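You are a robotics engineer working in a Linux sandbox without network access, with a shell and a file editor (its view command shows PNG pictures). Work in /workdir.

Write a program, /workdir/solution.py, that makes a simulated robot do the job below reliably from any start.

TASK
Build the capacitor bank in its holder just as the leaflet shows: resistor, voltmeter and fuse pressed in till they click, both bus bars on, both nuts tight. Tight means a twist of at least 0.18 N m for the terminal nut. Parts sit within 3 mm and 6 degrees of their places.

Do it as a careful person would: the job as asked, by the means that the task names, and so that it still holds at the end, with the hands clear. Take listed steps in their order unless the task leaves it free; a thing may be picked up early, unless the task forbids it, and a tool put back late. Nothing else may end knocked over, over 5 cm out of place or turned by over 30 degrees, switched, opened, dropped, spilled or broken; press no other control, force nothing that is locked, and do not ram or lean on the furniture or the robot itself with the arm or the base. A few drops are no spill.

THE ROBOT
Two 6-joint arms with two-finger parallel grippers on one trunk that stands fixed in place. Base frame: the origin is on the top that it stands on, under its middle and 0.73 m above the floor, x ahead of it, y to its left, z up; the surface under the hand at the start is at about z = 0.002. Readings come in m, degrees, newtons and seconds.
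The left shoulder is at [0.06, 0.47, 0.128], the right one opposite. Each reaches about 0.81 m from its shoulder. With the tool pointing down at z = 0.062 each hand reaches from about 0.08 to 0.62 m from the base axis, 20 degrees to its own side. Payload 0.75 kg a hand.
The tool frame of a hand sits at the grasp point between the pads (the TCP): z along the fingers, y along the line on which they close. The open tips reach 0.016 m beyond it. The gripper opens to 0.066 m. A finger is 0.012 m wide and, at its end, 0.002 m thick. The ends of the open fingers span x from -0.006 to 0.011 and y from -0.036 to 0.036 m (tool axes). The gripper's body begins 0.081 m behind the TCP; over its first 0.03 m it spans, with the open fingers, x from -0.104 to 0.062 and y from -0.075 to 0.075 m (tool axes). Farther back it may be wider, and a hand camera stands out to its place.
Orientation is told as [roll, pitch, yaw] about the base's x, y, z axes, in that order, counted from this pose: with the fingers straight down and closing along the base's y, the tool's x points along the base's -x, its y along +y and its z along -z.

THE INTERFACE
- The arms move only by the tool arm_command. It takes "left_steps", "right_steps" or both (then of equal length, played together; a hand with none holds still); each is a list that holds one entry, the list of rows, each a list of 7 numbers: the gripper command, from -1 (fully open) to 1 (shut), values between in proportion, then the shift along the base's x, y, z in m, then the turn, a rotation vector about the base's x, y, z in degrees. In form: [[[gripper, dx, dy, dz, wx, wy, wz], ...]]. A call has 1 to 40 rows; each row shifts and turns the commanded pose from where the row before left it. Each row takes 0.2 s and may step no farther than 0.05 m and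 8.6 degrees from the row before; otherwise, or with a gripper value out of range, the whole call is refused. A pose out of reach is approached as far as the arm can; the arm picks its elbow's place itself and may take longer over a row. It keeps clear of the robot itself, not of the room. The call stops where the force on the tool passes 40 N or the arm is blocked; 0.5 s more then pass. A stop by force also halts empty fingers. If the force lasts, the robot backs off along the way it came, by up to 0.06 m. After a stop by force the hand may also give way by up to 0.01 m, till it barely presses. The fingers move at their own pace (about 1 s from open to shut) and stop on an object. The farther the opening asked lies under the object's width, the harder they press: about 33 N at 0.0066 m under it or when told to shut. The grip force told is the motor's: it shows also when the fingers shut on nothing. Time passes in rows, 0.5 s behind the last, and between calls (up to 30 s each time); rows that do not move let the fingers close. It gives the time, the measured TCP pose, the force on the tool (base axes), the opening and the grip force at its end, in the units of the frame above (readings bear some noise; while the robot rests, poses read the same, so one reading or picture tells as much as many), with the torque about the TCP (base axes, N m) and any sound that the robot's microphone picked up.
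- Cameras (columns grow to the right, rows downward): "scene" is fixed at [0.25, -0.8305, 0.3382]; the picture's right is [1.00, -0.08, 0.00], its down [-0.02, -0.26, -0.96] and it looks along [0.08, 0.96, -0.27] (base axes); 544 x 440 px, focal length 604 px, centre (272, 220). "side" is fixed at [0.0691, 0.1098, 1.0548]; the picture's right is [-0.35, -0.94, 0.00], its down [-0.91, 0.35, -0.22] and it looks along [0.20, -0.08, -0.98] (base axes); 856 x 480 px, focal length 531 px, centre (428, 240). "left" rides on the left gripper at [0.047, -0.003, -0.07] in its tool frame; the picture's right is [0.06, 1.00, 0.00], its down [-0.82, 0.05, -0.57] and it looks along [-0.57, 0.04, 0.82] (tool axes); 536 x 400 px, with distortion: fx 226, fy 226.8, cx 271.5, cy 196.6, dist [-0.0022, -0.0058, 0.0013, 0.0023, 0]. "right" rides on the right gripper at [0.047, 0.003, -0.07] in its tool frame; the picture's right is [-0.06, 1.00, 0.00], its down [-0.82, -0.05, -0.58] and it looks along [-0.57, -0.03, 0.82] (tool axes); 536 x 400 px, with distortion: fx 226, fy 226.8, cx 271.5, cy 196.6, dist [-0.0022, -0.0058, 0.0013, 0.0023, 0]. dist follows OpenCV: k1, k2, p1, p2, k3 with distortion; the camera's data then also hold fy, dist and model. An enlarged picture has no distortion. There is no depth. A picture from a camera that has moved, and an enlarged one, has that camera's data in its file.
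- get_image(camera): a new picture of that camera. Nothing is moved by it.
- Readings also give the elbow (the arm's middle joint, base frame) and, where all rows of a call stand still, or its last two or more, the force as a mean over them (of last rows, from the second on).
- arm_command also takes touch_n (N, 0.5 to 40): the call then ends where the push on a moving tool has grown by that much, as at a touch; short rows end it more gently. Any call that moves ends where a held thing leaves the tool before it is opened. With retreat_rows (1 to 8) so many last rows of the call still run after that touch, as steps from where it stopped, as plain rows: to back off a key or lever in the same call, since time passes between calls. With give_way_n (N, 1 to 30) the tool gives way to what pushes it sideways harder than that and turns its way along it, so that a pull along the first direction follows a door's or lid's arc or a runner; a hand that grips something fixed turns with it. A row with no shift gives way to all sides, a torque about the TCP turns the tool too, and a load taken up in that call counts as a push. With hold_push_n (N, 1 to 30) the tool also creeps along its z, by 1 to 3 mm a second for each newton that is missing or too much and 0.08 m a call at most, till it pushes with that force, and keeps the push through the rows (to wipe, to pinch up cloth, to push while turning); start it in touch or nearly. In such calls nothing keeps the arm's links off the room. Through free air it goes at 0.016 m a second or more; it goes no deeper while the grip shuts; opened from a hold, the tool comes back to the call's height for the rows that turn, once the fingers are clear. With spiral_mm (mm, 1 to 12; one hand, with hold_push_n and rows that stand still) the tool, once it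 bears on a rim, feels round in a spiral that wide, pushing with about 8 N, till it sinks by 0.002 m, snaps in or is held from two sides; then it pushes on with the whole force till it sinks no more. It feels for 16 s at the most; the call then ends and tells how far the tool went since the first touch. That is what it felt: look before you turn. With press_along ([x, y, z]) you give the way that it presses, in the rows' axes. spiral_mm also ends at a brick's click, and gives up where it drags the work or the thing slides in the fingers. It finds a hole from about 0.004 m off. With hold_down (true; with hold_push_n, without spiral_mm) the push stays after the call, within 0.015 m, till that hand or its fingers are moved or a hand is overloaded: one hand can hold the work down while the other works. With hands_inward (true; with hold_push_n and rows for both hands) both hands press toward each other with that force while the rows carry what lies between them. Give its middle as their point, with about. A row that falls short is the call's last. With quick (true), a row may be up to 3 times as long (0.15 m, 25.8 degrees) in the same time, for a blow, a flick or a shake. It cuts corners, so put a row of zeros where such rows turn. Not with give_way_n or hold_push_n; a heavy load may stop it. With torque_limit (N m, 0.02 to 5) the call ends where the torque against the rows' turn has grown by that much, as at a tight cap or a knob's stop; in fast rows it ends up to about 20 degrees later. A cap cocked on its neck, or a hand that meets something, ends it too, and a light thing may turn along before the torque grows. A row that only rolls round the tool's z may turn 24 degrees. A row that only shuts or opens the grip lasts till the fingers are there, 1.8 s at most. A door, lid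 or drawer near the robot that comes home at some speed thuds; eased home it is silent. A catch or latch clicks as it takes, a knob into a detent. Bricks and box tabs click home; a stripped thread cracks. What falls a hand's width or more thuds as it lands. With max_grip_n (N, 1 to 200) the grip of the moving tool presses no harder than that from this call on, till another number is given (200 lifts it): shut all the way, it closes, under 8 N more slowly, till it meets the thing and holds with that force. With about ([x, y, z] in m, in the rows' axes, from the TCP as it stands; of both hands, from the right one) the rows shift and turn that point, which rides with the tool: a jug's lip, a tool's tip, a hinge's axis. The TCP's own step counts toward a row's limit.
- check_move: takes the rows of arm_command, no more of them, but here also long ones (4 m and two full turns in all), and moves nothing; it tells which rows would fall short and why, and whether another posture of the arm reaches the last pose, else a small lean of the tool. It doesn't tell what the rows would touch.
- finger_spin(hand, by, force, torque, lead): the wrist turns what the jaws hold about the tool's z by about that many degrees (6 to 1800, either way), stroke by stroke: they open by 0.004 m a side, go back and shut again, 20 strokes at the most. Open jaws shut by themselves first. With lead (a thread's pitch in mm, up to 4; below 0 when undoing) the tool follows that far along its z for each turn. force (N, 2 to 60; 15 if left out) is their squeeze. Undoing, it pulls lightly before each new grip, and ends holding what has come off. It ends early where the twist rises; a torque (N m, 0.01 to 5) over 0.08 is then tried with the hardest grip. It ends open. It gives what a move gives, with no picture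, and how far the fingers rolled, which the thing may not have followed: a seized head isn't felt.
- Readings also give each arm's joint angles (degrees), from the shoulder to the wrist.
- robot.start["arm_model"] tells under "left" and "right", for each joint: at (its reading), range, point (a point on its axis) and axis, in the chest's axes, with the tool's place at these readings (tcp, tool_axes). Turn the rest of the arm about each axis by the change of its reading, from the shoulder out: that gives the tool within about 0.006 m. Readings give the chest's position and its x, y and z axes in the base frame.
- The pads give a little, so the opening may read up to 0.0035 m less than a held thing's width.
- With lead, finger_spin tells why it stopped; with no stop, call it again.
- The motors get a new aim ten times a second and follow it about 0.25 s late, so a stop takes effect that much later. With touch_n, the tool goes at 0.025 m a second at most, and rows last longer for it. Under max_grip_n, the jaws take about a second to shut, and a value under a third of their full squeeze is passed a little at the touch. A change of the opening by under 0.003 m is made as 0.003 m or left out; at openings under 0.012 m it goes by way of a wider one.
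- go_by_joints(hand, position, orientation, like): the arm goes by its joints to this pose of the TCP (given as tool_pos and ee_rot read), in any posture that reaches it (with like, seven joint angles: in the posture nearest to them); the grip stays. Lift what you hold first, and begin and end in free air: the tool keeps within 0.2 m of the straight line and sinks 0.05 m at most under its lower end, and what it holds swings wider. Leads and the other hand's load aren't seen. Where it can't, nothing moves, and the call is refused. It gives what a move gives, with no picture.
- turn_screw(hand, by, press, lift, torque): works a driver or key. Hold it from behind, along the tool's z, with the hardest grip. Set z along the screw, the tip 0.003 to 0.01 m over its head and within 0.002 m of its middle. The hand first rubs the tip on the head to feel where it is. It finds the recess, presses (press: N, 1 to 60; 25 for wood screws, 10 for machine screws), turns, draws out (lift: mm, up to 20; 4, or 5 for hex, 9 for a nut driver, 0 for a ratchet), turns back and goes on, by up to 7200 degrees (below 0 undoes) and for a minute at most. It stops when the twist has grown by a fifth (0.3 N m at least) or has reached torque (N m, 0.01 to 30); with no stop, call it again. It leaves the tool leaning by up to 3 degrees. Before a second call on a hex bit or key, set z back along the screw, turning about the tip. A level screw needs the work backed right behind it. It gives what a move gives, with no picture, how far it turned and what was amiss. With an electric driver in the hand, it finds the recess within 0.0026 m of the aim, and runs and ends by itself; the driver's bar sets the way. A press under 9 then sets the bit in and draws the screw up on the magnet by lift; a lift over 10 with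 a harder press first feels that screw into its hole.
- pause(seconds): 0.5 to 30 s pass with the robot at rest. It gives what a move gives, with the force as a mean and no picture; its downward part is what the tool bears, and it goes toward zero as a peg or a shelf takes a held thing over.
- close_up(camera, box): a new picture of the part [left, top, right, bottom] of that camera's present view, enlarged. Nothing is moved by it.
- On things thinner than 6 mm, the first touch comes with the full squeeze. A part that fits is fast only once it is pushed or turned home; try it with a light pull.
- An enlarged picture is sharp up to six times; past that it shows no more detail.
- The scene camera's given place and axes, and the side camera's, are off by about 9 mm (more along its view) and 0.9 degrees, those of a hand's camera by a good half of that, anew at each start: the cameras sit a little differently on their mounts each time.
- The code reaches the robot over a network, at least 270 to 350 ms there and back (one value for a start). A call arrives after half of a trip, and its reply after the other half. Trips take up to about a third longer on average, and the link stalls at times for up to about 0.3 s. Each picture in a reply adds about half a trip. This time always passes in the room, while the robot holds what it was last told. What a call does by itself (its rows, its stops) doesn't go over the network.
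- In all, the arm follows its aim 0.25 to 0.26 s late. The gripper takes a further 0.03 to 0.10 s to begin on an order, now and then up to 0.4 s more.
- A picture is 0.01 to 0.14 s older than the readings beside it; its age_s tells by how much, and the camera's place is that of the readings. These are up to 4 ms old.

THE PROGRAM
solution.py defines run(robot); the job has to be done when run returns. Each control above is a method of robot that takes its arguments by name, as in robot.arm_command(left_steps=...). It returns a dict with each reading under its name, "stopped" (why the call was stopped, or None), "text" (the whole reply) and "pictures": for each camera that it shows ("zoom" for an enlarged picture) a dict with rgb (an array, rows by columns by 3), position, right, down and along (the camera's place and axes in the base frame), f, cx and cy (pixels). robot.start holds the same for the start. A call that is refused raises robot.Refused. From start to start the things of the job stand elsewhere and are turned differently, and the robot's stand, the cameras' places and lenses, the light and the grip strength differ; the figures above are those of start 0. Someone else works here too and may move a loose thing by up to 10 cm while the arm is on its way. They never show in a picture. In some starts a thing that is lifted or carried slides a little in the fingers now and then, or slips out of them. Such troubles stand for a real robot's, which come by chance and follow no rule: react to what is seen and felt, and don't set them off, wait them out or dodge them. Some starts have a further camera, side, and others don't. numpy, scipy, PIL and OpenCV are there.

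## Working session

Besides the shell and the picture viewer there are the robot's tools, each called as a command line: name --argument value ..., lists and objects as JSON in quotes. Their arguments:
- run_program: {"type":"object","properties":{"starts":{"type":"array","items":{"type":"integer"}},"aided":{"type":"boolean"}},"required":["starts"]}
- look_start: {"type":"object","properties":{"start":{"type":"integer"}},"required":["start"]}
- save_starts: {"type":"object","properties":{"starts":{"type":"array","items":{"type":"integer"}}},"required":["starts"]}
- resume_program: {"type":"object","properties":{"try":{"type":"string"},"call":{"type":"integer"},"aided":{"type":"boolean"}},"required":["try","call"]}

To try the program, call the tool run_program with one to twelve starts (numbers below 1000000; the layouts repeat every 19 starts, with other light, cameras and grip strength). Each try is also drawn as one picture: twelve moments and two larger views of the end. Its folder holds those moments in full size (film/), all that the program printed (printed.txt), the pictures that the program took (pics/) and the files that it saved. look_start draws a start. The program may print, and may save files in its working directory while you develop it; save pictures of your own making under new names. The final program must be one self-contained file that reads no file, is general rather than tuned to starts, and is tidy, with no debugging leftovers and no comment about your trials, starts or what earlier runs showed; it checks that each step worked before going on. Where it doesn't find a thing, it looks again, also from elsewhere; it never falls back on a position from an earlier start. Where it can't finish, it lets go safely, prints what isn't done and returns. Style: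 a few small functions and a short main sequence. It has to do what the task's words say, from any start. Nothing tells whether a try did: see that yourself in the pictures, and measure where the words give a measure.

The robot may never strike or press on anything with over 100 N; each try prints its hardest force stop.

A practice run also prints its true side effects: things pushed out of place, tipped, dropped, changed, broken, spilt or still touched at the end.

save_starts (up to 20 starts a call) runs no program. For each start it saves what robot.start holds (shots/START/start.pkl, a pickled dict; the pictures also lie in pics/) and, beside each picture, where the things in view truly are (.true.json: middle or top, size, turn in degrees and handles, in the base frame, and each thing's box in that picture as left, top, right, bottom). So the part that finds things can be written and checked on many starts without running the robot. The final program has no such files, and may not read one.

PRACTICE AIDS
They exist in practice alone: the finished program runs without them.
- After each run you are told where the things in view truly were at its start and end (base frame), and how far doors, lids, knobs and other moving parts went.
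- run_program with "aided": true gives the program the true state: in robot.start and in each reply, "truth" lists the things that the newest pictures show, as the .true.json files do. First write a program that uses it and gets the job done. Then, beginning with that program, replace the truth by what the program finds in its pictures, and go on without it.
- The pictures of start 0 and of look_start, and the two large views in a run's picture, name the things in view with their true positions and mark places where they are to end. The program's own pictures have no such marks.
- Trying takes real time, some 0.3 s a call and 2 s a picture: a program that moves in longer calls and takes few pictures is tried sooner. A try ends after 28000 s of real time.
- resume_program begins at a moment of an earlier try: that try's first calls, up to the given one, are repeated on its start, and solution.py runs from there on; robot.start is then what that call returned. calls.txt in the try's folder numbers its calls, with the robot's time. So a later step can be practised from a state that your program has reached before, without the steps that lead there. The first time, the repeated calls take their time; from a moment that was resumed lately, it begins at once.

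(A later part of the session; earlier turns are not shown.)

run_program --starts '[320,321,322,323,324,325,326,327,331,332,333,334]' --aided true

```text
start 320: the program ran to its end; ended at 1045 s after 529 calls; force stops 0; side effects: none; picture: runs/039_start320/film.png
truly, at the start (base frame, m): can capacitor middle [0.08, 0.129, 0.035], turned 15.0 degrees; can capacitor middle [0.416, 0.304, 0.037], turned 115.0 degrees; can capacitor middle [0.222, 0.372, 0.037], turned 95.0 degrees; can capacitor middle [0.456, 0.424, 0.035], turned -91.0 degrees; red bus bar middle [0.098, -0.1, 0.014], turned 104.0 degrees; black bus bar middle [0.251, 0.212, 0.016], turned 66.0 degrees; terminal nut middle [0.302, -0.164, 0.011], turned -32.0 degrees; terminal nut middle [0.412, -0.229, 0.011], turned 65.0 degrees; voltmeter middle [0.442, 0.01, 0.014], turned 29.0 degrees; bleed resistor middle [0.163, 0.057, 0.008], turned -152.0 degrees; fuse cartridge middle [0.558, -0.251, 0.009], turned 164.0 degrees; brass spacer middle [0.265, -0.32, 0.015], turned -90.0 degrees; thrust collar middle [0.335, -0.32, 0.007], turned -90.0 degrees; thumb nut middle [0.405, -0.32, 0.011], turned -90.0 degrees; green stator coil middle [0.335, -0.385, 0.013], turned -40.0 degrees; green stator coil middle [0.265, -0.385, 0.013], turned 110.0 degrees
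truly, at the end (base frame, m): can capacitor middle [0.369, 0.141, 0.045], turned -86.0 degrees; can capacitor middle [0.369, 0.087, 0.045], turned -90.0 degrees; can capacitor middle [0.369, -0.021, 0.045], turned -90.0 degrees; can capacitor middle [0.369, 0.033, 0.045], turned -90.0 degrees; red bus bar middle [0.098, -0.1, 0.014], turned 104.0 degrees; black bus bar middle [0.25, 0.212, 0.016], turned 67.0 degrees; terminal nut middle [0.302, -0.164, 0.011], turned -32.0 degrees; terminal nut middle [0.412, -0.229, 0.011], turned 65.0 degrees; voltmeter middle [0.314, 0.06, 0.022], turned -90.0 degrees; bleed resistor middle [0.314, 0.145, 0.021], turned -90.0 degrees; fuse cartridge middle [0.314, -0.025, 0.026], turned -78.0 degrees; white stator coil middle [0.335, -0.455, 0.013], turned 160.0 degrees; yellow stator coil middle [0.265, -0.455, 0.013], turned -90.0 degrees; white stator coil middle [0.405, -0.455, 0.013], turned 10.0 degrees; green stator coil middle [0.335, -0.385, 0.013], turned -40.0 degrees; green stator coil middle [0.265, -0.385, 0.013], turned 110.0 degrees
stale black bar
stale red bar
stale can
trying again: the left hand was stopped on its way (stopped in row 5 (left hand): the held thing left the tool; the commanded pose is now the measured one)
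trying again: the can is not where it was
Stopped, as the test ends here. Not fitted: black bar, red bar, nut, nut

start 321: the program ran to its end; ended at 783 s after 420 calls; force stops 0; side effects: none; picture: runs/039_start321/film.png
truly, at the start (base frame, m): can capacitor middle [0.317, 0.44, 0.037], turned 30.0 degrees; can capacitor middle [0.461, 0.229, 0.037], turned 137.0 degrees; can capacitor middle [0.343, 0.325, 0.037], turned -104.0 degrees; can capacitor middle [0.435, 0.324, 0.037], turned -128.0 degrees; red bus bar middle [0.27, -0.095, 0.016], turned -78.0 degrees; black bus bar middle [0.208, 0.188, 0.016], turned 118.0 degrees; terminal nut middle [0.183, -0.122, 0.009], turned 87.0 degrees; terminal nut middle [0.467, -0.104, 0.011], turned -1.0 degrees; voltmeter middle [0.388, -0.253, 0.014], turned 12.0 degrees; bleed resistor middle [0.47, 0.083, 0.01], turned -152.0 degrees; fuse cartridge middle [0.449, -0.058, 0.011], turned 146.0 degrees; leaflet middle [0.619, 0.021, 0.133], turned -90.0 degrees; brass spacer middle [0.265, -0.32, 0.015], turned -90.0 degrees; thrust collar middle [0.335, -0.32, 0.007], turned -90.0 degrees; thumb nut middle [0.405, -0.32, 0.011], turned -90.0 degrees; green stator coil middle [0.265, -0.385, 0.013], turned 110.0 degrees
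truly, at the end (base frame, m): can capacitor middle [0.369, -0.021, 0.045], turned -90.0 degrees; can capacitor middle [0.368, 0.087, 0.045], turned -89.0 degrees; can capacitor middle [0.369, 0.033, 0.045], turned -90.0 degrees; can capacitor middle [0.368, 0.141, 0.045], turned -89.0 degrees; red bus bar middle [0.269, -0.094, 0.016], turned -78.0 degrees; black bus bar middle [0.208, 0.188, 0.016], turned 118.0 degrees; terminal nut middle [0.183, -0.122, 0.009], turned 87.0 degrees; terminal nut middle [0.467, -0.104, 0.011], turned -1.0 degrees; voltmeter middle [0.314, 0.06, 0.022], turned -90.0 degrees; bleed resistor middle [0.314, 0.145, 0.022], turned -90.0 degrees; fuse cartridge middle [0.314, -0.025, 0.026], turned -65.0 degrees; white stator coil middle [0.335, -0.455, 0.013], turned 160.0 degrees; yellow stator coil middle [0.265, -0.455, 0.013], turned -90.0 degrees; green stator coil middle [0.335, -0.385, 0.013], turned -40.0 degrees; white stator coil middle [0.405, -0.455, 0.013], turned 10.0 degrees; green stator coil middle [0.265, -0.385, 0.013], turned 110.0 degrees
stale black bar
stale nut
stale red bar
Stopped, as the test ends here. Not fitted: black bar, red bar, nut, nut

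start 322: the program ran to its end; ended at 1144 s after 597 calls; force stops 0; side effects: none; picture: runs/039_start322/film.png
truly, at the start (base frame, m): can capacitor middle [0.357, 0.256, 0.037], turned -173.0 degrees; can capacitor middle [0.466, 0.193, 0.037], turned 4.0 degrees; can capacitor middle [0.104, 0.078, 0.035], turned 168.0 degrees; can capacitor middle [0.17, 0.288, 0.036], turned -164.0 degrees; red bus bar middle [0.177, -0.069, 0.014], turned -96.0 degrees; black bus bar middle [0.257, 0.009, 0.016], turned 90.0 degrees; terminal nut middle [0.459, -0.125, 0.011], turned -35.0 degrees; terminal nut middle [0.462, -0.188, 0.011], turned 148.0 degrees; voltmeter middle [0.237, -0.207, 0.014], turned 105.0 degrees; bleed resistor middle [0.443, -0.277, 0.01], turned 57.0 degrees; fuse cartridge middle [0.387, -0.354, 0.011], turned 69.0 degrees; brass spacer middle [0.265, -0.42, 0.015], turned -90.0 degrees; thrust collar middle [0.335, -0.42, 0.007], turned -90.0 degrees; leaflet middle [0.611, -0.041, 0.133], turned -90.0 degrees; thumb nut middle [0.405, -0.42, 0.011], turned -90.0 degrees; green stator coil middle [0.335, -0.485, 0.013], turned -40.0 degrees
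truly, at the end (base frame, m): can capacitor middle [0.369, -0.013, 0.045], turned -90.0 degrees; can capacitor middle [0.369, 0.041, 0.045], turned -90.0 degrees; can capacitor middle [0.369, -0.121, 0.045], turned -90.0 degrees; can capacitor middle [0.369, -0.067, 0.045], turned -90.0 degrees; red bus bar middle [0.178, -0.07, 0.014], turned -96.0 degrees; black bus bar middle [0.257, 0.009, 0.016], turned 90.0 degrees; terminal nut middle [0.459, -0.125, 0.011], turned -35.0 degrees; terminal nut middle [0.462, -0.188, 0.011], turned 148.0 degrees; voltmeter middle [0.314, -0.04, 0.022], turned -90.0 degrees; bleed resistor middle [0.314, 0.045, 0.021], turned -90.0 degrees; fuse cartridge middle [0.314, -0.125, 0.026], turned -43.0 degrees; clamp nut middle [0.306, 0.58, 0.074], turned -90.0 degrees; clamp bridge middle [0.26, 0.58, 0.072], turned -90.0 degrees; clamp nut middle [0.214, 0.58, 0.074], turned -90.0 degrees; green stator coil middle [0.335, -0.485, 0.013], turned -40.0 degrees; burnt coil middle [0.26, 0.58, 0.035], turned -90.0 degrees
stale black bar
stale red bar
stale can
trying again: something is in the hand's way
trying again: something is in the hand's way
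Stopped, as the test ends here. Not fitted: black bar, red bar, nut, nut

start 323: the program ran to its end; ended at 1034 s after 574 calls; force stops 3, the hardest at 46 N; side effects: none; picture: runs/039_start323/film.png
truly, at the start (base frame, m): can capacitor middle [0.422, 0.191, 0.037], turned -121.0 degrees; can capacitor middle [0.342, 0.359, 0.037], turned 107.0 degrees; can capacitor middle [0.256, 0.254, 0.037], turned 20.0 degrees; can capacitor middle [0.335, 0.184, 0.037], turned -83.0 degrees; red bus bar middle [0.227, -0.156, 0.016], turned -87.0 degrees; black bus bar middle [0.168, 0.006, 0.014], turned -82.0 degrees; terminal nut middle [0.452, -0.238, 0.011], turned 72.0 degrees; terminal nut middle [0.31, -0.291, 0.011], turned 160.0 degrees; voltmeter middle [0.475, -0.177, 0.014], turned 139.0 degrees; bleed resistor middle [0.477, -0.033, 0.01], turned 145.0 degrees; fuse cartridge middle [0.453, -0.293, 0.011], turned -143.0 degrees; brass spacer middle [0.265, -0.42, 0.015], turned -90.0 degrees; leaflet middle [0.624, -0.012, 0.133], turned -88.0 degrees; thrust collar middle [0.335, -0.42, 0.007], turned -90.0 degrees; thumb nut middle [0.405, -0.42, 0.011], turned -90.0 degrees; green stator coil middle [0.335, -0.485, 0.013], turned -40.0 degrees
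truly, at the end (base frame, m): can capacitor middle [0.369, 0.041, 0.045], turned -90.0 degrees; can capacitor middle [0.369, -0.067, 0.045], turned -89.0 degrees; can capacitor middle [0.369, -0.121, 0.045], turned -90.0 degrees; can capacitor middle [0.369, -0.013, 0.045], turned -90.0 degrees; red bus bar middle [0.227, -0.156, 0.016], turned -87.0 degrees; black bus bar middle [0.168, 0.006, 0.014], turned -82.0 degrees; terminal nut middle [0.452, -0.238, 0.011], turned 72.0 degrees; terminal nut middle [0.31, -0.291, 0.011], turned 160.0 degrees; voltmeter middle [0.314, -0.04, 0.022], turned -90.0 degrees; bleed resistor middle [0.314, 0.045, 0.022], turned -90.0 degrees; fuse cartridge middle [0.314, -0.125, 0.026], turned -105.0 degrees; clamp nut middle [0.306, 0.58, 0.074], turned -90.0 degrees; clamp bridge middle [0.26, 0.58, 0.072], turned -90.0 degrees; clamp nut middle [0.214, 0.58, 0.074], turned -90.0 degrees; green stator coil middle [0.335, -0.485, 0.013], turned -40.0 degrees; burnt coil middle [0.26, 0.58, 0.035], turned -90.0 degrees
stale red bar
stale nut
stale black bar
trying again: the fuse is not seen in the hand
Stopped, as the test ends here. Not fitted: black bar, red bar, nut, nut

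start 324: the program ran to its end; ended at 953 s after 489 calls; force stops 0; side effects: none; picture: runs/039_start324/film.png
truly, at the start (base frame, m): can capacitor middle [0.189, -0.075, 0.036], turned -161.0 degrees; can capacitor middle [0.477, 0.074, 0.037], turned 73.0 degrees; can capacitor middle [0.458, 0.191, 0.037], turned -19.0 degrees; can capacitor middle [0.544, 0.244, 0.035], turned 162.0 degrees; red bus bar middle [0.079, -0.194, 0.014], turned 95.0 degrees; black bus bar middle [0.207, 0.191, 0.016], turned 74.0 degrees; terminal nut middle [0.259, -0.232, 0.011], turned -79.0 degrees; terminal nut middle [0.378, -0.243, 0.011], turned -77.0 degrees; voltmeter middle [0.258, -0.074, 0.014], turned 62.0 degrees; bleed resistor middle [0.209, 0.025, 0.01], turned -17.0 degrees; fuse cartridge middle [0.472, -0.002, 0.011], turned 109.0 degrees; thumb nut middle [0.405, -0.42, 0.011], turned -90.0 degrees; thrust collar middle [0.335, -0.42, 0.007], turned -90.0 degrees; brass spacer middle [0.265, -0.42, 0.015], turned -90.0 degrees; yellow stator coil middle [0.405, -0.485, 0.013], turned 60.0 degrees; green stator coil middle [0.335, -0.485, 0.013], turned -40.0 degrees
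truly, at the end (base frame, m): can capacitor middle [0.369, -0.121, 0.045], turned -90.0 degrees; can capacitor middle [0.369, -0.013, 0.045], turned -90.0 degrees; can capacitor middle [0.369, 0.041, 0.045], turned -89.0 degrees; can capacitor middle [0.369, -0.066, 0.045], turned -90.0 degrees; red bus bar middle [0.079, -0.194, 0.014], turned 95.0 degrees; black bus bar middle [0.208, 0.195, 0.016], turned 74.0 degrees; terminal nut middle [0.259, -0.232, 0.011], turned -79.0 degrees; terminal nut middle [0.378, -0.243, 0.011], turned -77.0 degrees; voltmeter middle [0.314, -0.04, 0.022], turned -90.0 degrees; bleed resistor middle [0.314, 0.045, 0.021], turned -90.0 degrees; fuse cartridge middle [0.314, -0.124, 0.026], turned 72.0 degrees; green stator coil middle [0.335, -0.485, 0.013], turned -40.0 degrees; green stator coil middle [0.265, -0.485, 0.013], turned 110.0 degrees; brass spacer middle [0.265, -0.42, 0.015], turned -90.0 degrees; thrust collar middle [0.335, -0.42, 0.007], turned -90.0 degrees; white stator coil middle [0.335, -0.555, 0.013], turned 160.0 degrees
stale black bar
stale can
stale voltmeter
trying again: the voltmeter is not where it was
trying again: the voltmeter is not where it was
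trying again: the can is not where it was
Stopped, as the test ends here. Not fitted: black bar, red bar, nut, nut

start 325: the program ran to its end; ended at 1280 s after 650 calls; force stops 0; side effects: none; picture: runs/039_start325/film.png
truly, at the start (base frame, m): can capacitor middle [0.113, 0.009, 0.035], turned 173.0 degrees; can capacitor middle [0.157, 0.135, 0.035], turned -119.0 degrees; can capacitor middle [0.559, 0.282, 0.035], turned 47.0 degrees; can capacitor middle [0.355, 0.266, 0.037], turned -54.0 degrees; red bus bar middle [0.174, -0.162, 0.015], turned 107.0 degrees; black bus bar middle [0.231, 0.166, 0.016], turned 98.0 degrees; terminal nut middle [0.317, -0.163, 0.011], turned -119.0 degrees; terminal nut middle [0.428, -0.141, 0.011], turned 155.0 degrees; voltmeter middle [0.353, -0.259, 0.014], turned 171.0 degrees; bleed resistor middle [0.472, 0.084, 0.01], turned 120.0 degrees; fuse cartridge middle [0.402, -0.194, 0.011], turned 176.0 degrees; brass spacer middle [0.265, -0.37, 0.015], turned -90.0 degrees; thrust collar middle [0.335, -0.37, 0.007], turned -90.0 degrees; thumb nut middle [0.405, -0.37, 0.011], turned -90.0 degrees; green stator coil middle [0.335, -0.435, 0.013], turned -40.0 degrees; green stator coil middle [0.265, -0.435, 0.013], turned 110.0 degrees
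truly, at the end (base frame, m): can capacitor middle [0.369, -0.017, 0.045], turned -90.0 degrees; can capacitor middle [0.369, -0.071, 0.045], turned -90.0 degrees; can capacitor middle [0.369, 0.037, 0.045], turned -90.0 degrees; can capacitor middle [0.369, 0.091, 0.045], turned -90.0 degrees; red bus bar middle [0.174, -0.162, 0.015], turned 107.0 degrees; black bus bar middle [0.248, 0.102, 0.016], turned 98.0 degrees; terminal nut middle [0.317, -0.163, 0.011], turned -119.0 degrees; terminal nut middle [0.428, -0.141, 0.011], turned 155.0 degrees; voltmeter middle [0.314, 0.01, 0.022], turned -90.0 degrees; bleed resistor middle [0.314, 0.095, 0.021], turned -90.0 degrees; fuse cartridge middle [0.314, -0.075, 0.026], turned 176.0 degrees; clamp nut middle [0.306, 0.63, 0.074], turned -90.0 degrees; clamp bridge middle [0.26, 0.63, 0.072], turned -90.0 degrees; green stator coil middle [0.335, -0.435, 0.013], turned -40.0 degrees; white stator coil middle [0.335, -0.505, 0.013], turned 160.0 degrees; clamp nut middle [0.214, 0.63, 0.074], turned -90.0 degrees
stale black bar
stale red bar
stale can
trying again: the fuse is not where it was
trying again: the fuse is not where it was
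trying again: the fuse is not where it was
trying again: the can is not where it was
Stopped, as the test ends here. Not fitted: black bar, red bar, nut, nut

start 326: the program ran to its end; ended at 906 s after 452 calls; force stops 0; side effects: none; picture: runs/039_start326/film.png
truly, at the start (base frame, m): can capacitor middle [0.464, -0.062, 0.037], turned -163.0 degrees; can capacitor middle [0.307, 0.267, 0.037], turned -130.0 degrees; can capacitor middle [0.385, 0.211, 0.037], turned 114.0 degrees; can capacitor middle [0.095, 0.025, 0.035], turned 18.0 degrees; red bus bar middle [0.453, -0.267, 0.016], turned 83.0 degrees; black bus bar middle [0.473, 0.112, 0.016], turned -84.0 degrees; terminal nut middle [0.216, -0.309, 0.011], turned 130.0 degrees; terminal nut middle [0.069, -0.17, 0.009], turned -108.0 degrees; voltmeter middle [0.202, -0.172, 0.014], turned -61.0 degrees; bleed resistor middle [0.235, -0.029, 0.01], turned -73.0 degrees; fuse cartridge middle [0.376, -0.291, 0.011], turned -164.0 degrees; clamp nut middle [0.306, 0.58, 0.074], turned -90.0 degrees; clamp bridge middle [0.26, 0.58, 0.072], turned -90.0 degrees; clamp nut middle [0.214, 0.58, 0.074], turned -90.0 degrees; burnt coil middle [0.26, 0.58, 0.035], turned -90.0 degrees; leaflet middle [0.494, 0.6, 0.133], turned -90.0 degrees
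truly, at the end (base frame, m): can capacitor middle [0.369, -0.121, 0.045], turned -89.0 degrees; can capacitor middle [0.369, -0.013, 0.045], turned -90.0 degrees; can capacitor middle [0.369, 0.041, 0.045], turned -90.0 degrees; can capacitor middle [0.369, -0.067, 0.045], turned -90.0 degrees; red bus bar middle [0.453, -0.267, 0.016], turned 83.0 degrees; black bus bar middle [0.473, 0.112, 0.016], turned -84.0 degrees; terminal nut middle [0.216, -0.309, 0.011], turned 130.0 degrees; terminal nut middle [0.069, -0.17, 0.009], turned -108.0 degrees; voltmeter middle [0.314, -0.04, 0.022], turned -90.0 degrees; bleed resistor middle [0.314, 0.045, 0.021], turned -90.0 degrees; fuse cartridge middle [0.314, -0.125, 0.026], turned -29.0 degrees; clamp nut middle [0.306, 0.58, 0.074], turned -90.0 degrees; clamp bridge middle [0.26, 0.58, 0.072], turned -90.0 degrees; clamp nut middle [0.214, 0.58, 0.074], turned -90.0 degrees; green stator coil middle [0.335, -0.485, 0.013], turned -40.0 degrees; burnt coil middle [0.26, 0.58, 0.035], turned -90.0 degrees
stale can
stale red bar
stale voltmeter
trying again: the voltmeter is not where it was
trying again: the can is not where it was
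Stopped, as the test ends here. Not fitted: black bar, red bar, nut, nut

start 327: the program ran to its end; ended at 1035 s after 522 calls; force stops 0; side effects: none; picture: runs/039_start327/film.png
truly, at the start (base frame, m): can capacitor middle [0.484, -0.155, 0.037], turned -89.0 degrees; can capacitor middle [0.445, 0.048, 0.037], turned 150.0 degrees; can capacitor middle [0.44, 0.168, 0.037], turned 146.0 degrees; can capacitor middle [0.152, 0.126, 0.035], turned -65.0 degrees; red bus bar middle [0.252, -0.338, 0.016], turned 91.0 degrees; black bus bar middle [0.117, -0.202, 0.014], turned 123.0 degrees; terminal nut middle [0.455, -0.321, 0.011], turned 178.0 degrees; terminal nut middle [0.36, -0.315, 0.011], turned -86.0 degrees; voltmeter middle [0.469, -0.46, 0.014], turned 173.0 degrees; bleed resistor middle [0.466, -0.066, 0.01], turned -26.0 degrees; fuse cartridge middle [0.48, -0.373, 0.011], turned 177.0 degrees; leaflet middle [0.494, 0.5, 0.133], turned -90.0 degrees; clamp nut middle [0.306, 0.48, 0.074], turned -90.0 degrees; clamp bridge middle [0.26, 0.48, 0.072], turned -90.0 degrees; clamp nut middle [0.214, 0.48, 0.074], turned -90.0 degrees; burnt coil middle [0.26, 0.48, 0.035], turned -90.0 degrees
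truly, at the end (base frame, m): can capacitor middle [0.369, -0.113, 0.045], turned -90.0 degrees; can capacitor middle [0.369, -0.221, 0.045], turned -90.0 degrees; can capacitor middle [0.369, -0.059, 0.045], turned -90.0 degrees; can capacitor middle [0.369, -0.167, 0.045], turned -90.0 degrees; red bus bar middle [0.252, -0.338, 0.016], turned 91.0 degrees; black bus bar middle [0.117, -0.202, 0.014], turned 123.0 degrees; terminal nut middle [0.455, -0.321, 0.011], turned 178.0 degrees; terminal nut middle [0.36, -0.315, 0.011], turned -86.0 degrees; voltmeter middle [0.314, -0.14, 0.022], turned -90.0 degrees; bleed resistor middle [0.314, -0.055, 0.021], turned -90.0 degrees; fuse cartridge middle [0.314, -0.225, 0.026], turned 151.0 degrees; clamp nut middle [0.306, 0.48, 0.074], turned -90.0 degrees; clamp bridge middle [0.26, 0.48, 0.072], turned -90.0 degrees; clamp nut middle [0.214, 0.48, 0.074], turned -90.0 degrees; burnt coil middle [0.26, 0.48, 0.035], turned -90.0 degrees; leaflet middle [0.494, 0.5, 0.133], turned -90.0 degrees
stale can
stale nut
stale fuse
trying again: the fuse is not where it was
trying again: the can is not where it was
trying again: the can is not where it was
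Stopped, as the test ends here. Not fitted: black bar, red bar, nut, nut

start 331: the program ran to its end; ended at 729 s after 387 calls; force stops 0; side effects: none; picture: runs/039_start331/film.png
truly, at the start (base frame, m): can capacitor middle [0.456, 0.079, 0.037], turned 174.0 degrees; can capacitor middle [0.237, 0.186, 0.037], turned 55.0 degrees; can capacitor middle [0.414, 0.263, 0.037], turned 119.0 degrees; can capacitor middle [0.469, 0.189, 0.037], turned 0.0 degrees; red bus bar middle [0.155, -0.025, 0.014], turned -91.0 degrees; black bus bar middle [0.128, 0.243, 0.014], turned -95.0 degrees; terminal nut middle [0.216, -0.083, 0.011], turned 178.0 degrees; terminal nut middle [0.381, -0.268, 0.01], turned 114.0 degrees; voltmeter middle [0.481, -0.046, 0.014], turned -66.0 degrees; bleed resistor middle [0.215, 0.03, 0.01], turned 100.0 degrees; fuse cartridge middle [0.401, -0.158, 0.011], turned -106.0 degrees; leaflet middle [0.625, 0.067, 0.133], turned -89.0 degrees; brass spacer middle [0.265, -0.32, 0.015], turned -90.0 degrees; thrust collar middle [0.335, -0.32, 0.007], turned -90.0 degrees; thumb nut middle [0.405, -0.32, 0.011], turned -90.0 degrees; green stator coil middle [0.265, -0.385, 0.013], turned 110.0 degrees
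truly, at the end (base frame, m): can capacitor middle [0.369, -0.021, 0.045], turned -90.0 degrees; can capacitor middle [0.369, 0.033, 0.045], turned -90.0 degrees; can capacitor middle [0.369, 0.141, 0.045], turned -90.0 degrees; can capacitor middle [0.369, 0.087, 0.045], turned -90.0 degrees; red bus bar middle [0.155, -0.026, 0.014], turned -90.0 degrees; black bus bar middle [0.128, 0.243, 0.014], turned -95.0 degrees; terminal nut middle [0.216, -0.083, 0.011], turned 178.0 degrees; terminal nut middle [0.381, -0.268, 0.01], turned 114.0 degrees; voltmeter middle [0.314, 0.06, 0.022], turned -90.0 degrees; bleed resistor middle [0.314, 0.145, 0.022], turned -90.0 degrees; fuse cartridge middle [0.314, -0.025, 0.026], turned -21.0 degrees; white stator coil middle [0.335, -0.455, 0.013], turned 160.0 degrees; yellow stator coil middle [0.265, -0.455, 0.013], turned -90.0 degrees; green stator coil middle [0.335, -0.385, 0.013], turned -40.0 degrees; white stator coil middle [0.405, -0.455, 0.013], turned 10.0 degrees; green stator coil middle [0.265, -0.385, 0.013], turned 110.0 degrees
stale red bar
stale nut
stale black bar
Stopped, as the test ends here. Not fitted: black bar, red bar, nut, nut

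start 332: the program ran to its end; ended at 841 s after 468 calls; force stops 0; side effects: none; picture: runs/039_start332/film.png
truly, at the start (base frame, m): can capacitor middle [0.396, 0.24, 0.037], turned -13.0 degrees; can capacitor middle [0.146, 0.192, 0.035], turned -110.0 degrees; can capacitor middle [0.447, 0.143, 0.037], turned 87.0 degrees; can capacitor middle [0.232, 0.357, 0.037], turned 140.0 degrees; red bus bar middle [0.491, -0.311, 0.016], turned -3.0 degrees; black bus bar middle [0.289, 0.182, 0.016], turned 69.0 degrees; terminal nut middle [0.16, -0.161, 0.009], turned -167.0 degrees; terminal nut middle [0.452, -0.001, 0.011], turned -34.0 degrees; voltmeter middle [0.224, -0.289, 0.014], turned 157.0 degrees; bleed resistor middle [0.465, -0.162, 0.01], turned 16.0 degrees; fuse cartridge middle [0.475, -0.075, 0.011], turned 29.0 degrees; brass spacer middle [0.265, -0.42, 0.015], turned -90.0 degrees; leaflet middle [0.624, -0.042, 0.133], turned -91.0 degrees; thrust collar middle [0.335, -0.42, 0.007], turned -90.0 degrees; thumb nut middle [0.405, -0.42, 0.011], turned -90.0 degrees; green stator coil middle [0.265, -0.485, 0.013], turned 110.0 degrees
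truly, at the end (base frame, m): can capacitor middle [0.369, -0.013, 0.045], turned -90.0 degrees; can capacitor middle [0.369, -0.121, 0.045], turned -91.0 degrees; can capacitor middle [0.369, 0.041, 0.045], turned -90.0 degrees; can capacitor middle [0.369, -0.067, 0.045], turned -90.0 degrees; red bus bar middle [0.491, -0.311, 0.016], turned -3.0 degrees; black bus bar middle [0.289, 0.182, 0.016], turned 69.0 degrees; terminal nut middle [0.16, -0.161, 0.009], turned -167.0 degrees; terminal nut middle [0.452, -0.001, 0.011], turned -34.0 degrees; voltmeter middle [0.314, -0.04, 0.022], turned -90.0 degrees; bleed resistor middle [0.314, 0.045, 0.021], turned -90.0 degrees; fuse cartridge middle [0.314, -0.125, 0.026], turned 18.0 degrees; clamp nut middle [0.306, 0.58, 0.074], turned -90.0 degrees; clamp bridge middle [0.26, 0.58, 0.072], turned -90.0 degrees; green stator coil middle [0.335, -0.485, 0.013], turned -40.0 degrees; green stator coil middle [0.265, -0.485, 0.013], turned 110.0 degrees; brass spacer middle [0.265, -0.42, 0.015], turned -90.0 degrees
stale black bar
stale fuse
stale nut
trying again: the fuse is not where it was
Stopped, as the test ends here. Not fitted: black bar, red bar, nut, nut

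start 333: the program ran to its end; ended at 1210 s after 496 calls; force stops 0; side effects: none; picture: runs/039_start333/film.png
truly, at the start (base frame, m): can capacitor middle [0.33, 0.267, 0.037], turned -60.0 degrees; can capacitor middle [0.117, 0.33, 0.035], turned 8.0 degrees; can capacitor middle [0.249, 0.198, 0.037], turned -117.0 degrees; can capacitor middle [0.132, 0.242, 0.035], turned 14.0 degrees; red bus bar middle [0.261, -0.026, 0.016], turned -87.0 degrees; black bus bar middle [0.161, -0.057, 0.014], turned 75.0 degrees; terminal nut middle [0.459, 0.125, 0.011], turned 131.0 degrees; terminal nut middle [0.358, -0.147, 0.011], turned 82.0 degrees; voltmeter middle [0.458, -0.093, 0.014], turned 130.0 degrees; bleed resistor middle [0.481, -0.221, 0.01], turned 34.0 degrees; fuse cartridge middle [0.267, -0.26, 0.011], turned -91.0 degrees; brass spacer middle [0.265, -0.32, 0.015], turned -90.0 degrees; thrust collar middle [0.335, -0.32, 0.007], turned -90.0 degrees; thumb nut middle [0.405, -0.32, 0.011], turned -90.0 degrees; leaflet middle [0.622, 0.091, 0.133], turned -92.0 degrees; green stator coil middle [0.335, -0.385, 0.013], turned -40.0 degrees
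truly, at the end (base frame, m): can capacitor middle [0.33, 0.267, 0.037], turned -60.0 degrees; can capacitor middle [0.117, 0.33, 0.035], turned 8.0 degrees; can capacitor middle [0.249, 0.198, 0.037], turned -117.0 degrees; can capacitor middle [0.132, 0.242, 0.035], turned 14.0 degrees; red bus bar middle [0.261, -0.026, 0.016], turned -87.0 degrees; black bus bar middle [0.162, -0.056, 0.014], turned 74.0 degrees; terminal nut middle [0.459, 0.125, 0.011], turned 131.0 degrees; terminal nut middle [0.358, -0.147, 0.011], turned 82.0 degrees; voltmeter middle [0.314, 0.06, 0.022], turned -90.0 degrees; bleed resistor middle [0.314, 0.145, 0.022], turned -90.0 degrees; fuse cartridge middle [0.164, -0.1, 0.011], turned -78.0 degrees; white stator coil middle [0.335, -0.455, 0.013], turned 160.0 degrees; yellow stator coil middle [0.265, -0.455, 0.013], turned -90.0 degrees; white stator coil middle [0.405, -0.455, 0.013], turned 10.0 degrees; green stator coil middle [0.335, -0.385, 0.013], turned -40.0 degrees; green stator coil middle [0.265, -0.385, 0.013], turned 110.0 degrees
stale red bar
stale black bar
stale can
trying again: the fuse is not where it was
Stopped, as no fuse is found within reach. Not fitted: fuse, can, can, can, can, black bar, red bar, nut, nut

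start 334: the program ran to its end; ended at 1195 s after 505 calls; force stops 0; side effects: none; picture: runs/039_start334/film.png
truly, at the start (base frame, m): can capacitor middle [0.333, 0.255, 0.037], turned -84.0 degrees; can capacitor middle [0.443, 0.182, 0.037], turned 138.0 degrees; can capacitor middle [0.091, 0.095, 0.035], turned 114.0 degrees; can capacitor middle [0.367, 0.169, 0.037], turned -119.0 degrees; red bus bar middle [0.156, -0.083, 0.015], turned -113.0 degrees; black bus bar middle [0.256, 0.064, 0.016], turned 91.0 degrees; terminal nut middle [0.179, -0.271, 0.009], turned -5.0 degrees; terminal nut middle [0.448, -0.035, 0.011], turned 15.0 degrees; voltmeter middle [0.371, -0.252, 0.014], turned -126.0 degrees; bleed resistor middle [0.489, -0.29, 0.01], turned -91.0 degrees; fuse cartridge middle [0.247, -0.16, 0.011], turned 67.0 degrees; thumb nut middle [0.405, -0.42, 0.011], turned -90.0 degrees; yellow stator coil middle [0.405, -0.485, 0.013], turned 60.0 degrees; thrust collar middle [0.335, -0.42, 0.007], turned -90.0 degrees; green stator coil middle [0.335, -0.485, 0.013], turned -40.0 degrees; brass spacer middle [0.265, -0.42, 0.015], turned -90.0 degrees
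truly, at the end (base frame, m): can capacitor middle [0.333, 0.255, 0.037], turned -84.0 degrees; can capacitor middle [0.443, 0.182, 0.037], turned 138.0 degrees; can capacitor middle [0.091, 0.095, 0.035], turned 114.0 degrees; can capacitor middle [0.367, 0.169, 0.037], turned -119.0 degrees; red bus bar middle [0.156, -0.082, 0.015], turned -113.0 degrees; black bus bar middle [0.256, 0.064, 0.016], turned 91.0 degrees; terminal nut middle [0.179, -0.271, 0.009], turned -5.0 degrees; terminal nut middle [0.448, -0.035, 0.011], turned 15.0 degrees; voltmeter middle [0.314, -0.04, 0.022], turned -90.0 degrees; bleed resistor middle [0.314, 0.045, 0.021], turned -90.0 degrees; fuse cartridge middle [0.179, -0.025, 0.021], turned -58.0 degrees; clamp nut middle [0.306, 0.58, 0.074], turned -90.0 degrees; clamp bridge middle [0.26, 0.58, 0.072], turned -90.0 degrees; clamp nut middle [0.214, 0.58, 0.074], turned -90.0 degrees; green stator coil middle [0.335, -0.485, 0.013], turned -40.0 degrees; burnt coil middle [0.26, 0.58, 0.035], turned -90.0 degrees
stale black bar
stale red bar
stale fuse
trying again: the fuse is not where it was
trying again: something is in the hand's way
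Stopped, as no fuse is found within reach. Not fitted: fuse, can, can, can, can, black bar, red bar, nut, nut
```

```bash
cd /workdir && ls && ls bak | tail -20 && wc -l src/* && ls runs | tail -15
```

```text
bak
dev
pics
runs
shots
solution.py
src
start0
survey.py
solution_029.py
solution_036.py
src_1126
src_1230
src_1245
src_1445
src_1450
src_1510
src_1630
src_1800
src_1830
src_2030
src_2250
src_2330
   79 src/s0_geometry.py
  119 src/s1_shapes.py
  199 src/s2_fit.py
   43 src/s3_kinematics.py
  166 src/s4_arm.py
  122 src/s5_calibration.py
  219 src/s6_bench.py
   79 src/s7_planner.py
  269 src/s8_finder.py
  170 src/s9_handling.py
  201 src/sa_assembly.py
 1666 total
036_start310
036_start311
038_start303
039_start320
039_start321
039_start322
039_start323
039_start324
039_start325
039_start326
039_start327
039_start331
039_start332
039_start333
039_start334
```

```bash
cd /workdir && cat src/sa_assembly.py
```

```text
# ---------------------------------------------------------------- fitting the parts into the holder

CLICKING = ("resistor", "voltmeter", "fuse")
NUDGES = [pose(np.array(shift) * MM) for shift in ((1.5, 0, 0), (-1.5, 0, 0), (0, 1.5, 0), (0, -1.5, 0))]
STROKE = 155
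TWIST_SEATED, TWIST_ENOUGH, TWIST_SOUGHT = 0.12, 0.24, 0.29


def line_up(bench, move):
    """Hover over the place and look at the part and the holder; returns where the place is seen."""
    arm, part = move.arm, move.part
    come_down(arm, move.goal @ inv(part.held), carry(part.held, part.kind.foot), part.kind.entry + 0.015)
    check_hold(move)
    slid = twist(part.held @ move.grasp)
    if norm(slid[3:]) > (4 if part.kind.name == "nut" else 20) * DEG:
        raise Trouble(f"the {part.kind.name} has turned in the fingers")
    view = arm.view(carry(move.goal, lattice((-0.07, -0.07, 0), (0.07, 0.07, 0), 1)))
    others = bench.scene(part)[1:] + [arm.fingers(), (part.kind.shape, arm.tool @ part.held)]
    return place_seen(bench, view, move.goal, others)


def has_caught(arm):
    """Give the nut its first turn, and try with a light pull whether the thread has taken it."""
    arm.roll(STROKE, 10, torque_limit=TWIST_SEATED)
    arm.relax()
    height = arm.tool[2, 3]
    for _ in range(3):
        arm.trim(raised(arm.tool, 0.004), TIPS)
    return arm.tool[2, 3] - height < 2 * MM


def press(move, goal):
    """Push the held part straight down into this place; returns whether it went in."""
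    arm, kind = move.arm, move.part.kind
    target, points = goal @ inv(move.part.held), carry(move.part.held, kind.foot)
    if kind.name in CLICKING:
        return push(arm, target, points, 0.032, 0.005)
    push(arm, target, points, 0.007, 0.005)
    height = arm.miss(target, points)[1]
    return height < kind.entry and has_caught(arm) if kind.name == "nut" else height < 0.004


def insert(bench, move):
    """Bring the gripped part into its place, a little turned or to one side if it catches; returns that place."""
    arm, part, kind = move.arm, move.part, move.part.kind
    below = raised(levelled(part.pose), move.goal[2, 3] - part.pose[2, 3])
    if bench.entered_place(part) == move.place and press(move, below):
        return below
    bring(bench, move)
    for nudge in [*spin("z", (0, 0, 5, -5) if kind.name == "can" else (0, 0)), *NUDGES]:
        goal = line_up(bench, move) @ nudge
        close_in(arm, goal @ inv(part.held), carry(part.held, kind.foot), kind.entry + 0.002, 0.8 * MM)
        if press(move, goal):
            return goal
    raise Trouble(f"the {kind.name} does not go into its place")


def grip_again(move, goal):
    """Let the nut go, roll the hand back and take the nut anew."""
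    arm = move.arm
    arm.relax()
    arm.set_opening(move.width + 0.01)
    arm.roll(-STROKE, 22)
    yaw = heading((inv(goal) @ arm.tool @ inv(move.grasp))[:, 0])
    close_in(arm, goal @ spin("z", yaw) @ move.grasp, TIPS, 0.002, 2 * MM)
    grip(move)


def wring(arm):
    """Turn on by degrees till the twist is reached or the fingers begin to slide off.

    Returns the least twist once the slack is taken up, and the greatest.
    """
    start, twists = arm.tool[:2, 3], []
    for _ in range(9):
        arm.roll(arm.joints[5] + 4, 2, rest=3)
        twists.append(arm.reply[arm.name + "_moment"][2])
        if twists[-1] >= TWIST_SOUGHT or norm(arm.tool[:2, 3] - start) > 2 * MM:
            break
    return min(twists[1:] or twists), max(twists)


def screw_on(move, goal):
    """Run the nut down its stud, stroke by stroke, till it has borne the twist in three grips."""
    arm, proofs, seated = move.arm, 0, False
    move.part.pose, move.part.held = goal, None
    for _ in range(25):
        grip_again(move, goal)
        if seated:
            least, greatest = wring(arm)
            seated = least > TWIST_SEATED
            proofs = proofs + (greatest > TWIST_ENOUGH) if seated else 0
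            if proofs == 3:
                return arm.relax()
        else:
            arm.roll(STROKE, 10, torque_limit=TWIST_SEATED)
            seated = bool(arm.reply["stopped"])
    raise Trouble("the nut does not get tight")


def seen_seated(bench, move):
    """The part as a look finds it, if it has gone all the way into its place."""
    kind = move.part.kind
    bench.forget(move.part)
    part = look_into(bench, kind, move.goal)
    if part is None:
        raise Lost(f"the {kind.name} is not seen in its place")
    if carry(inv(move.goal) @ part.pose, kind.foot)[:, 2].max() > 0.0045:
        raise Trouble(f"the {kind.name} does not sit in its place")
    return part


def fit_in(bench, move):
    """Put the part into its place, and hear it click or see that it stays there."""
    kind, clicks = move.part.kind, move.arm.clicks
    take(bench, move)
    goal = insert(bench, move)
    if kind.name == "nut":
        screw_on(move, goal)
    let_go(move)
    if kind.name in CLICKING and move.arm.clicks <= clicks:
        raise Trouble(f"the {kind.name} has not clicked")
    part = move.part if kind.name in CLICKING else seen_seated(bench, move)
    part.pose, part.place = move.goal, move.place


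def put_aside(bench, move):
    """Set the part down at a stop on its way, and see how it stands there."""
    part, has_fallen = move.part, bench.is_upset and not move.part.is_upright
    take(bench, move)
    bring(bench, move)
    set_down(move, move.goal)
    look_at(bench, move)
    if has_fallen:
        bench.forget(part)
        identify(bench, part.kind, part.pose)


def recover(bench, move, is_lost):
    """After a trouble, put back what is still held, let go, and note what is no longer known.

    After more than one at the same spot the neighbours are in doubt too: one may have been moved into the way.
    """
    part = move.part
    in_doubt = bench.loose_near(move.arm.tool[:3, 3]) if bench.mishaps_with(part) else []
    bench.mishaps += [part.pose @ move.grasp, move.goal @ move.grasp]
    is_lost = is_lost or part.held is not None
    with contextlib.suppress(Trouble):
        if is_holding(move):
            put_back(bench, move)
    with contextlib.suppress(Trouble):
        if move.arm.grip > 0.99:
            let_go(move)
    bench.is_upset |= is_lost and part.is_touched
    for unknown in [other for other in in_doubt if other is not part] + [part] * is_lost:
        bench.forget(unknown)


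def install(bench, kind):
    """Fill one place of this kind, trying anew after each trouble; what lies on the holder is taken first."""
    to_fill, misses = len(bench.free_places(kind)), 0
    for _ in range(24):
        if bench.lost is not None or not bench.loose(kind):
            with contextlib.suppress(Trouble):
                find_parts(bench)
        moves = [move for move in (plan(bench, part) for part in bench.loose(kind)) if move.cost < np.inf]
        if not moves and misses:
            raise Trouble(f"no {kind.name} is found within reach")
        if not moves:
            bench.is_upset, misses = True, 1
            continue
        move = min(moves, key=lambda m: (-bench.floor(m.part.middle), m.cost))
        try:
            move.part.is_touched = False
            (put_aside if move.place is None else fit_in)(bench, move)
        except Trouble as trouble:
            print("trying again:", trouble)
            recover(bench, move, isinstance(trouble, Lost))
        if len(bench.free_places(kind)) < to_fill:
            return
    raise Trouble(f"the {kind.name} could not be fitted")


def run(robot):
    arms = [Arm(robot, name) for name in ("left", "right")]
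    to_do = [kind for kind in KINDS.values() for _ in kind.places]
    try:
        for arm in arms:
            park(arm)
        bench = Bench(arms, calibrate(arms))
        while to_do:
            install(bench, to_do[0])
            to_do.pop(0)
        print("The capacitor bank is built.")
    except Trouble as trouble:
        print(f"Stopped, as {trouble}. Not fitted:", ", ".join(kind.name for kind in to_do))
    for arm in arms:
        with contextlib.suppress(Trouble):
            park(arm)
```

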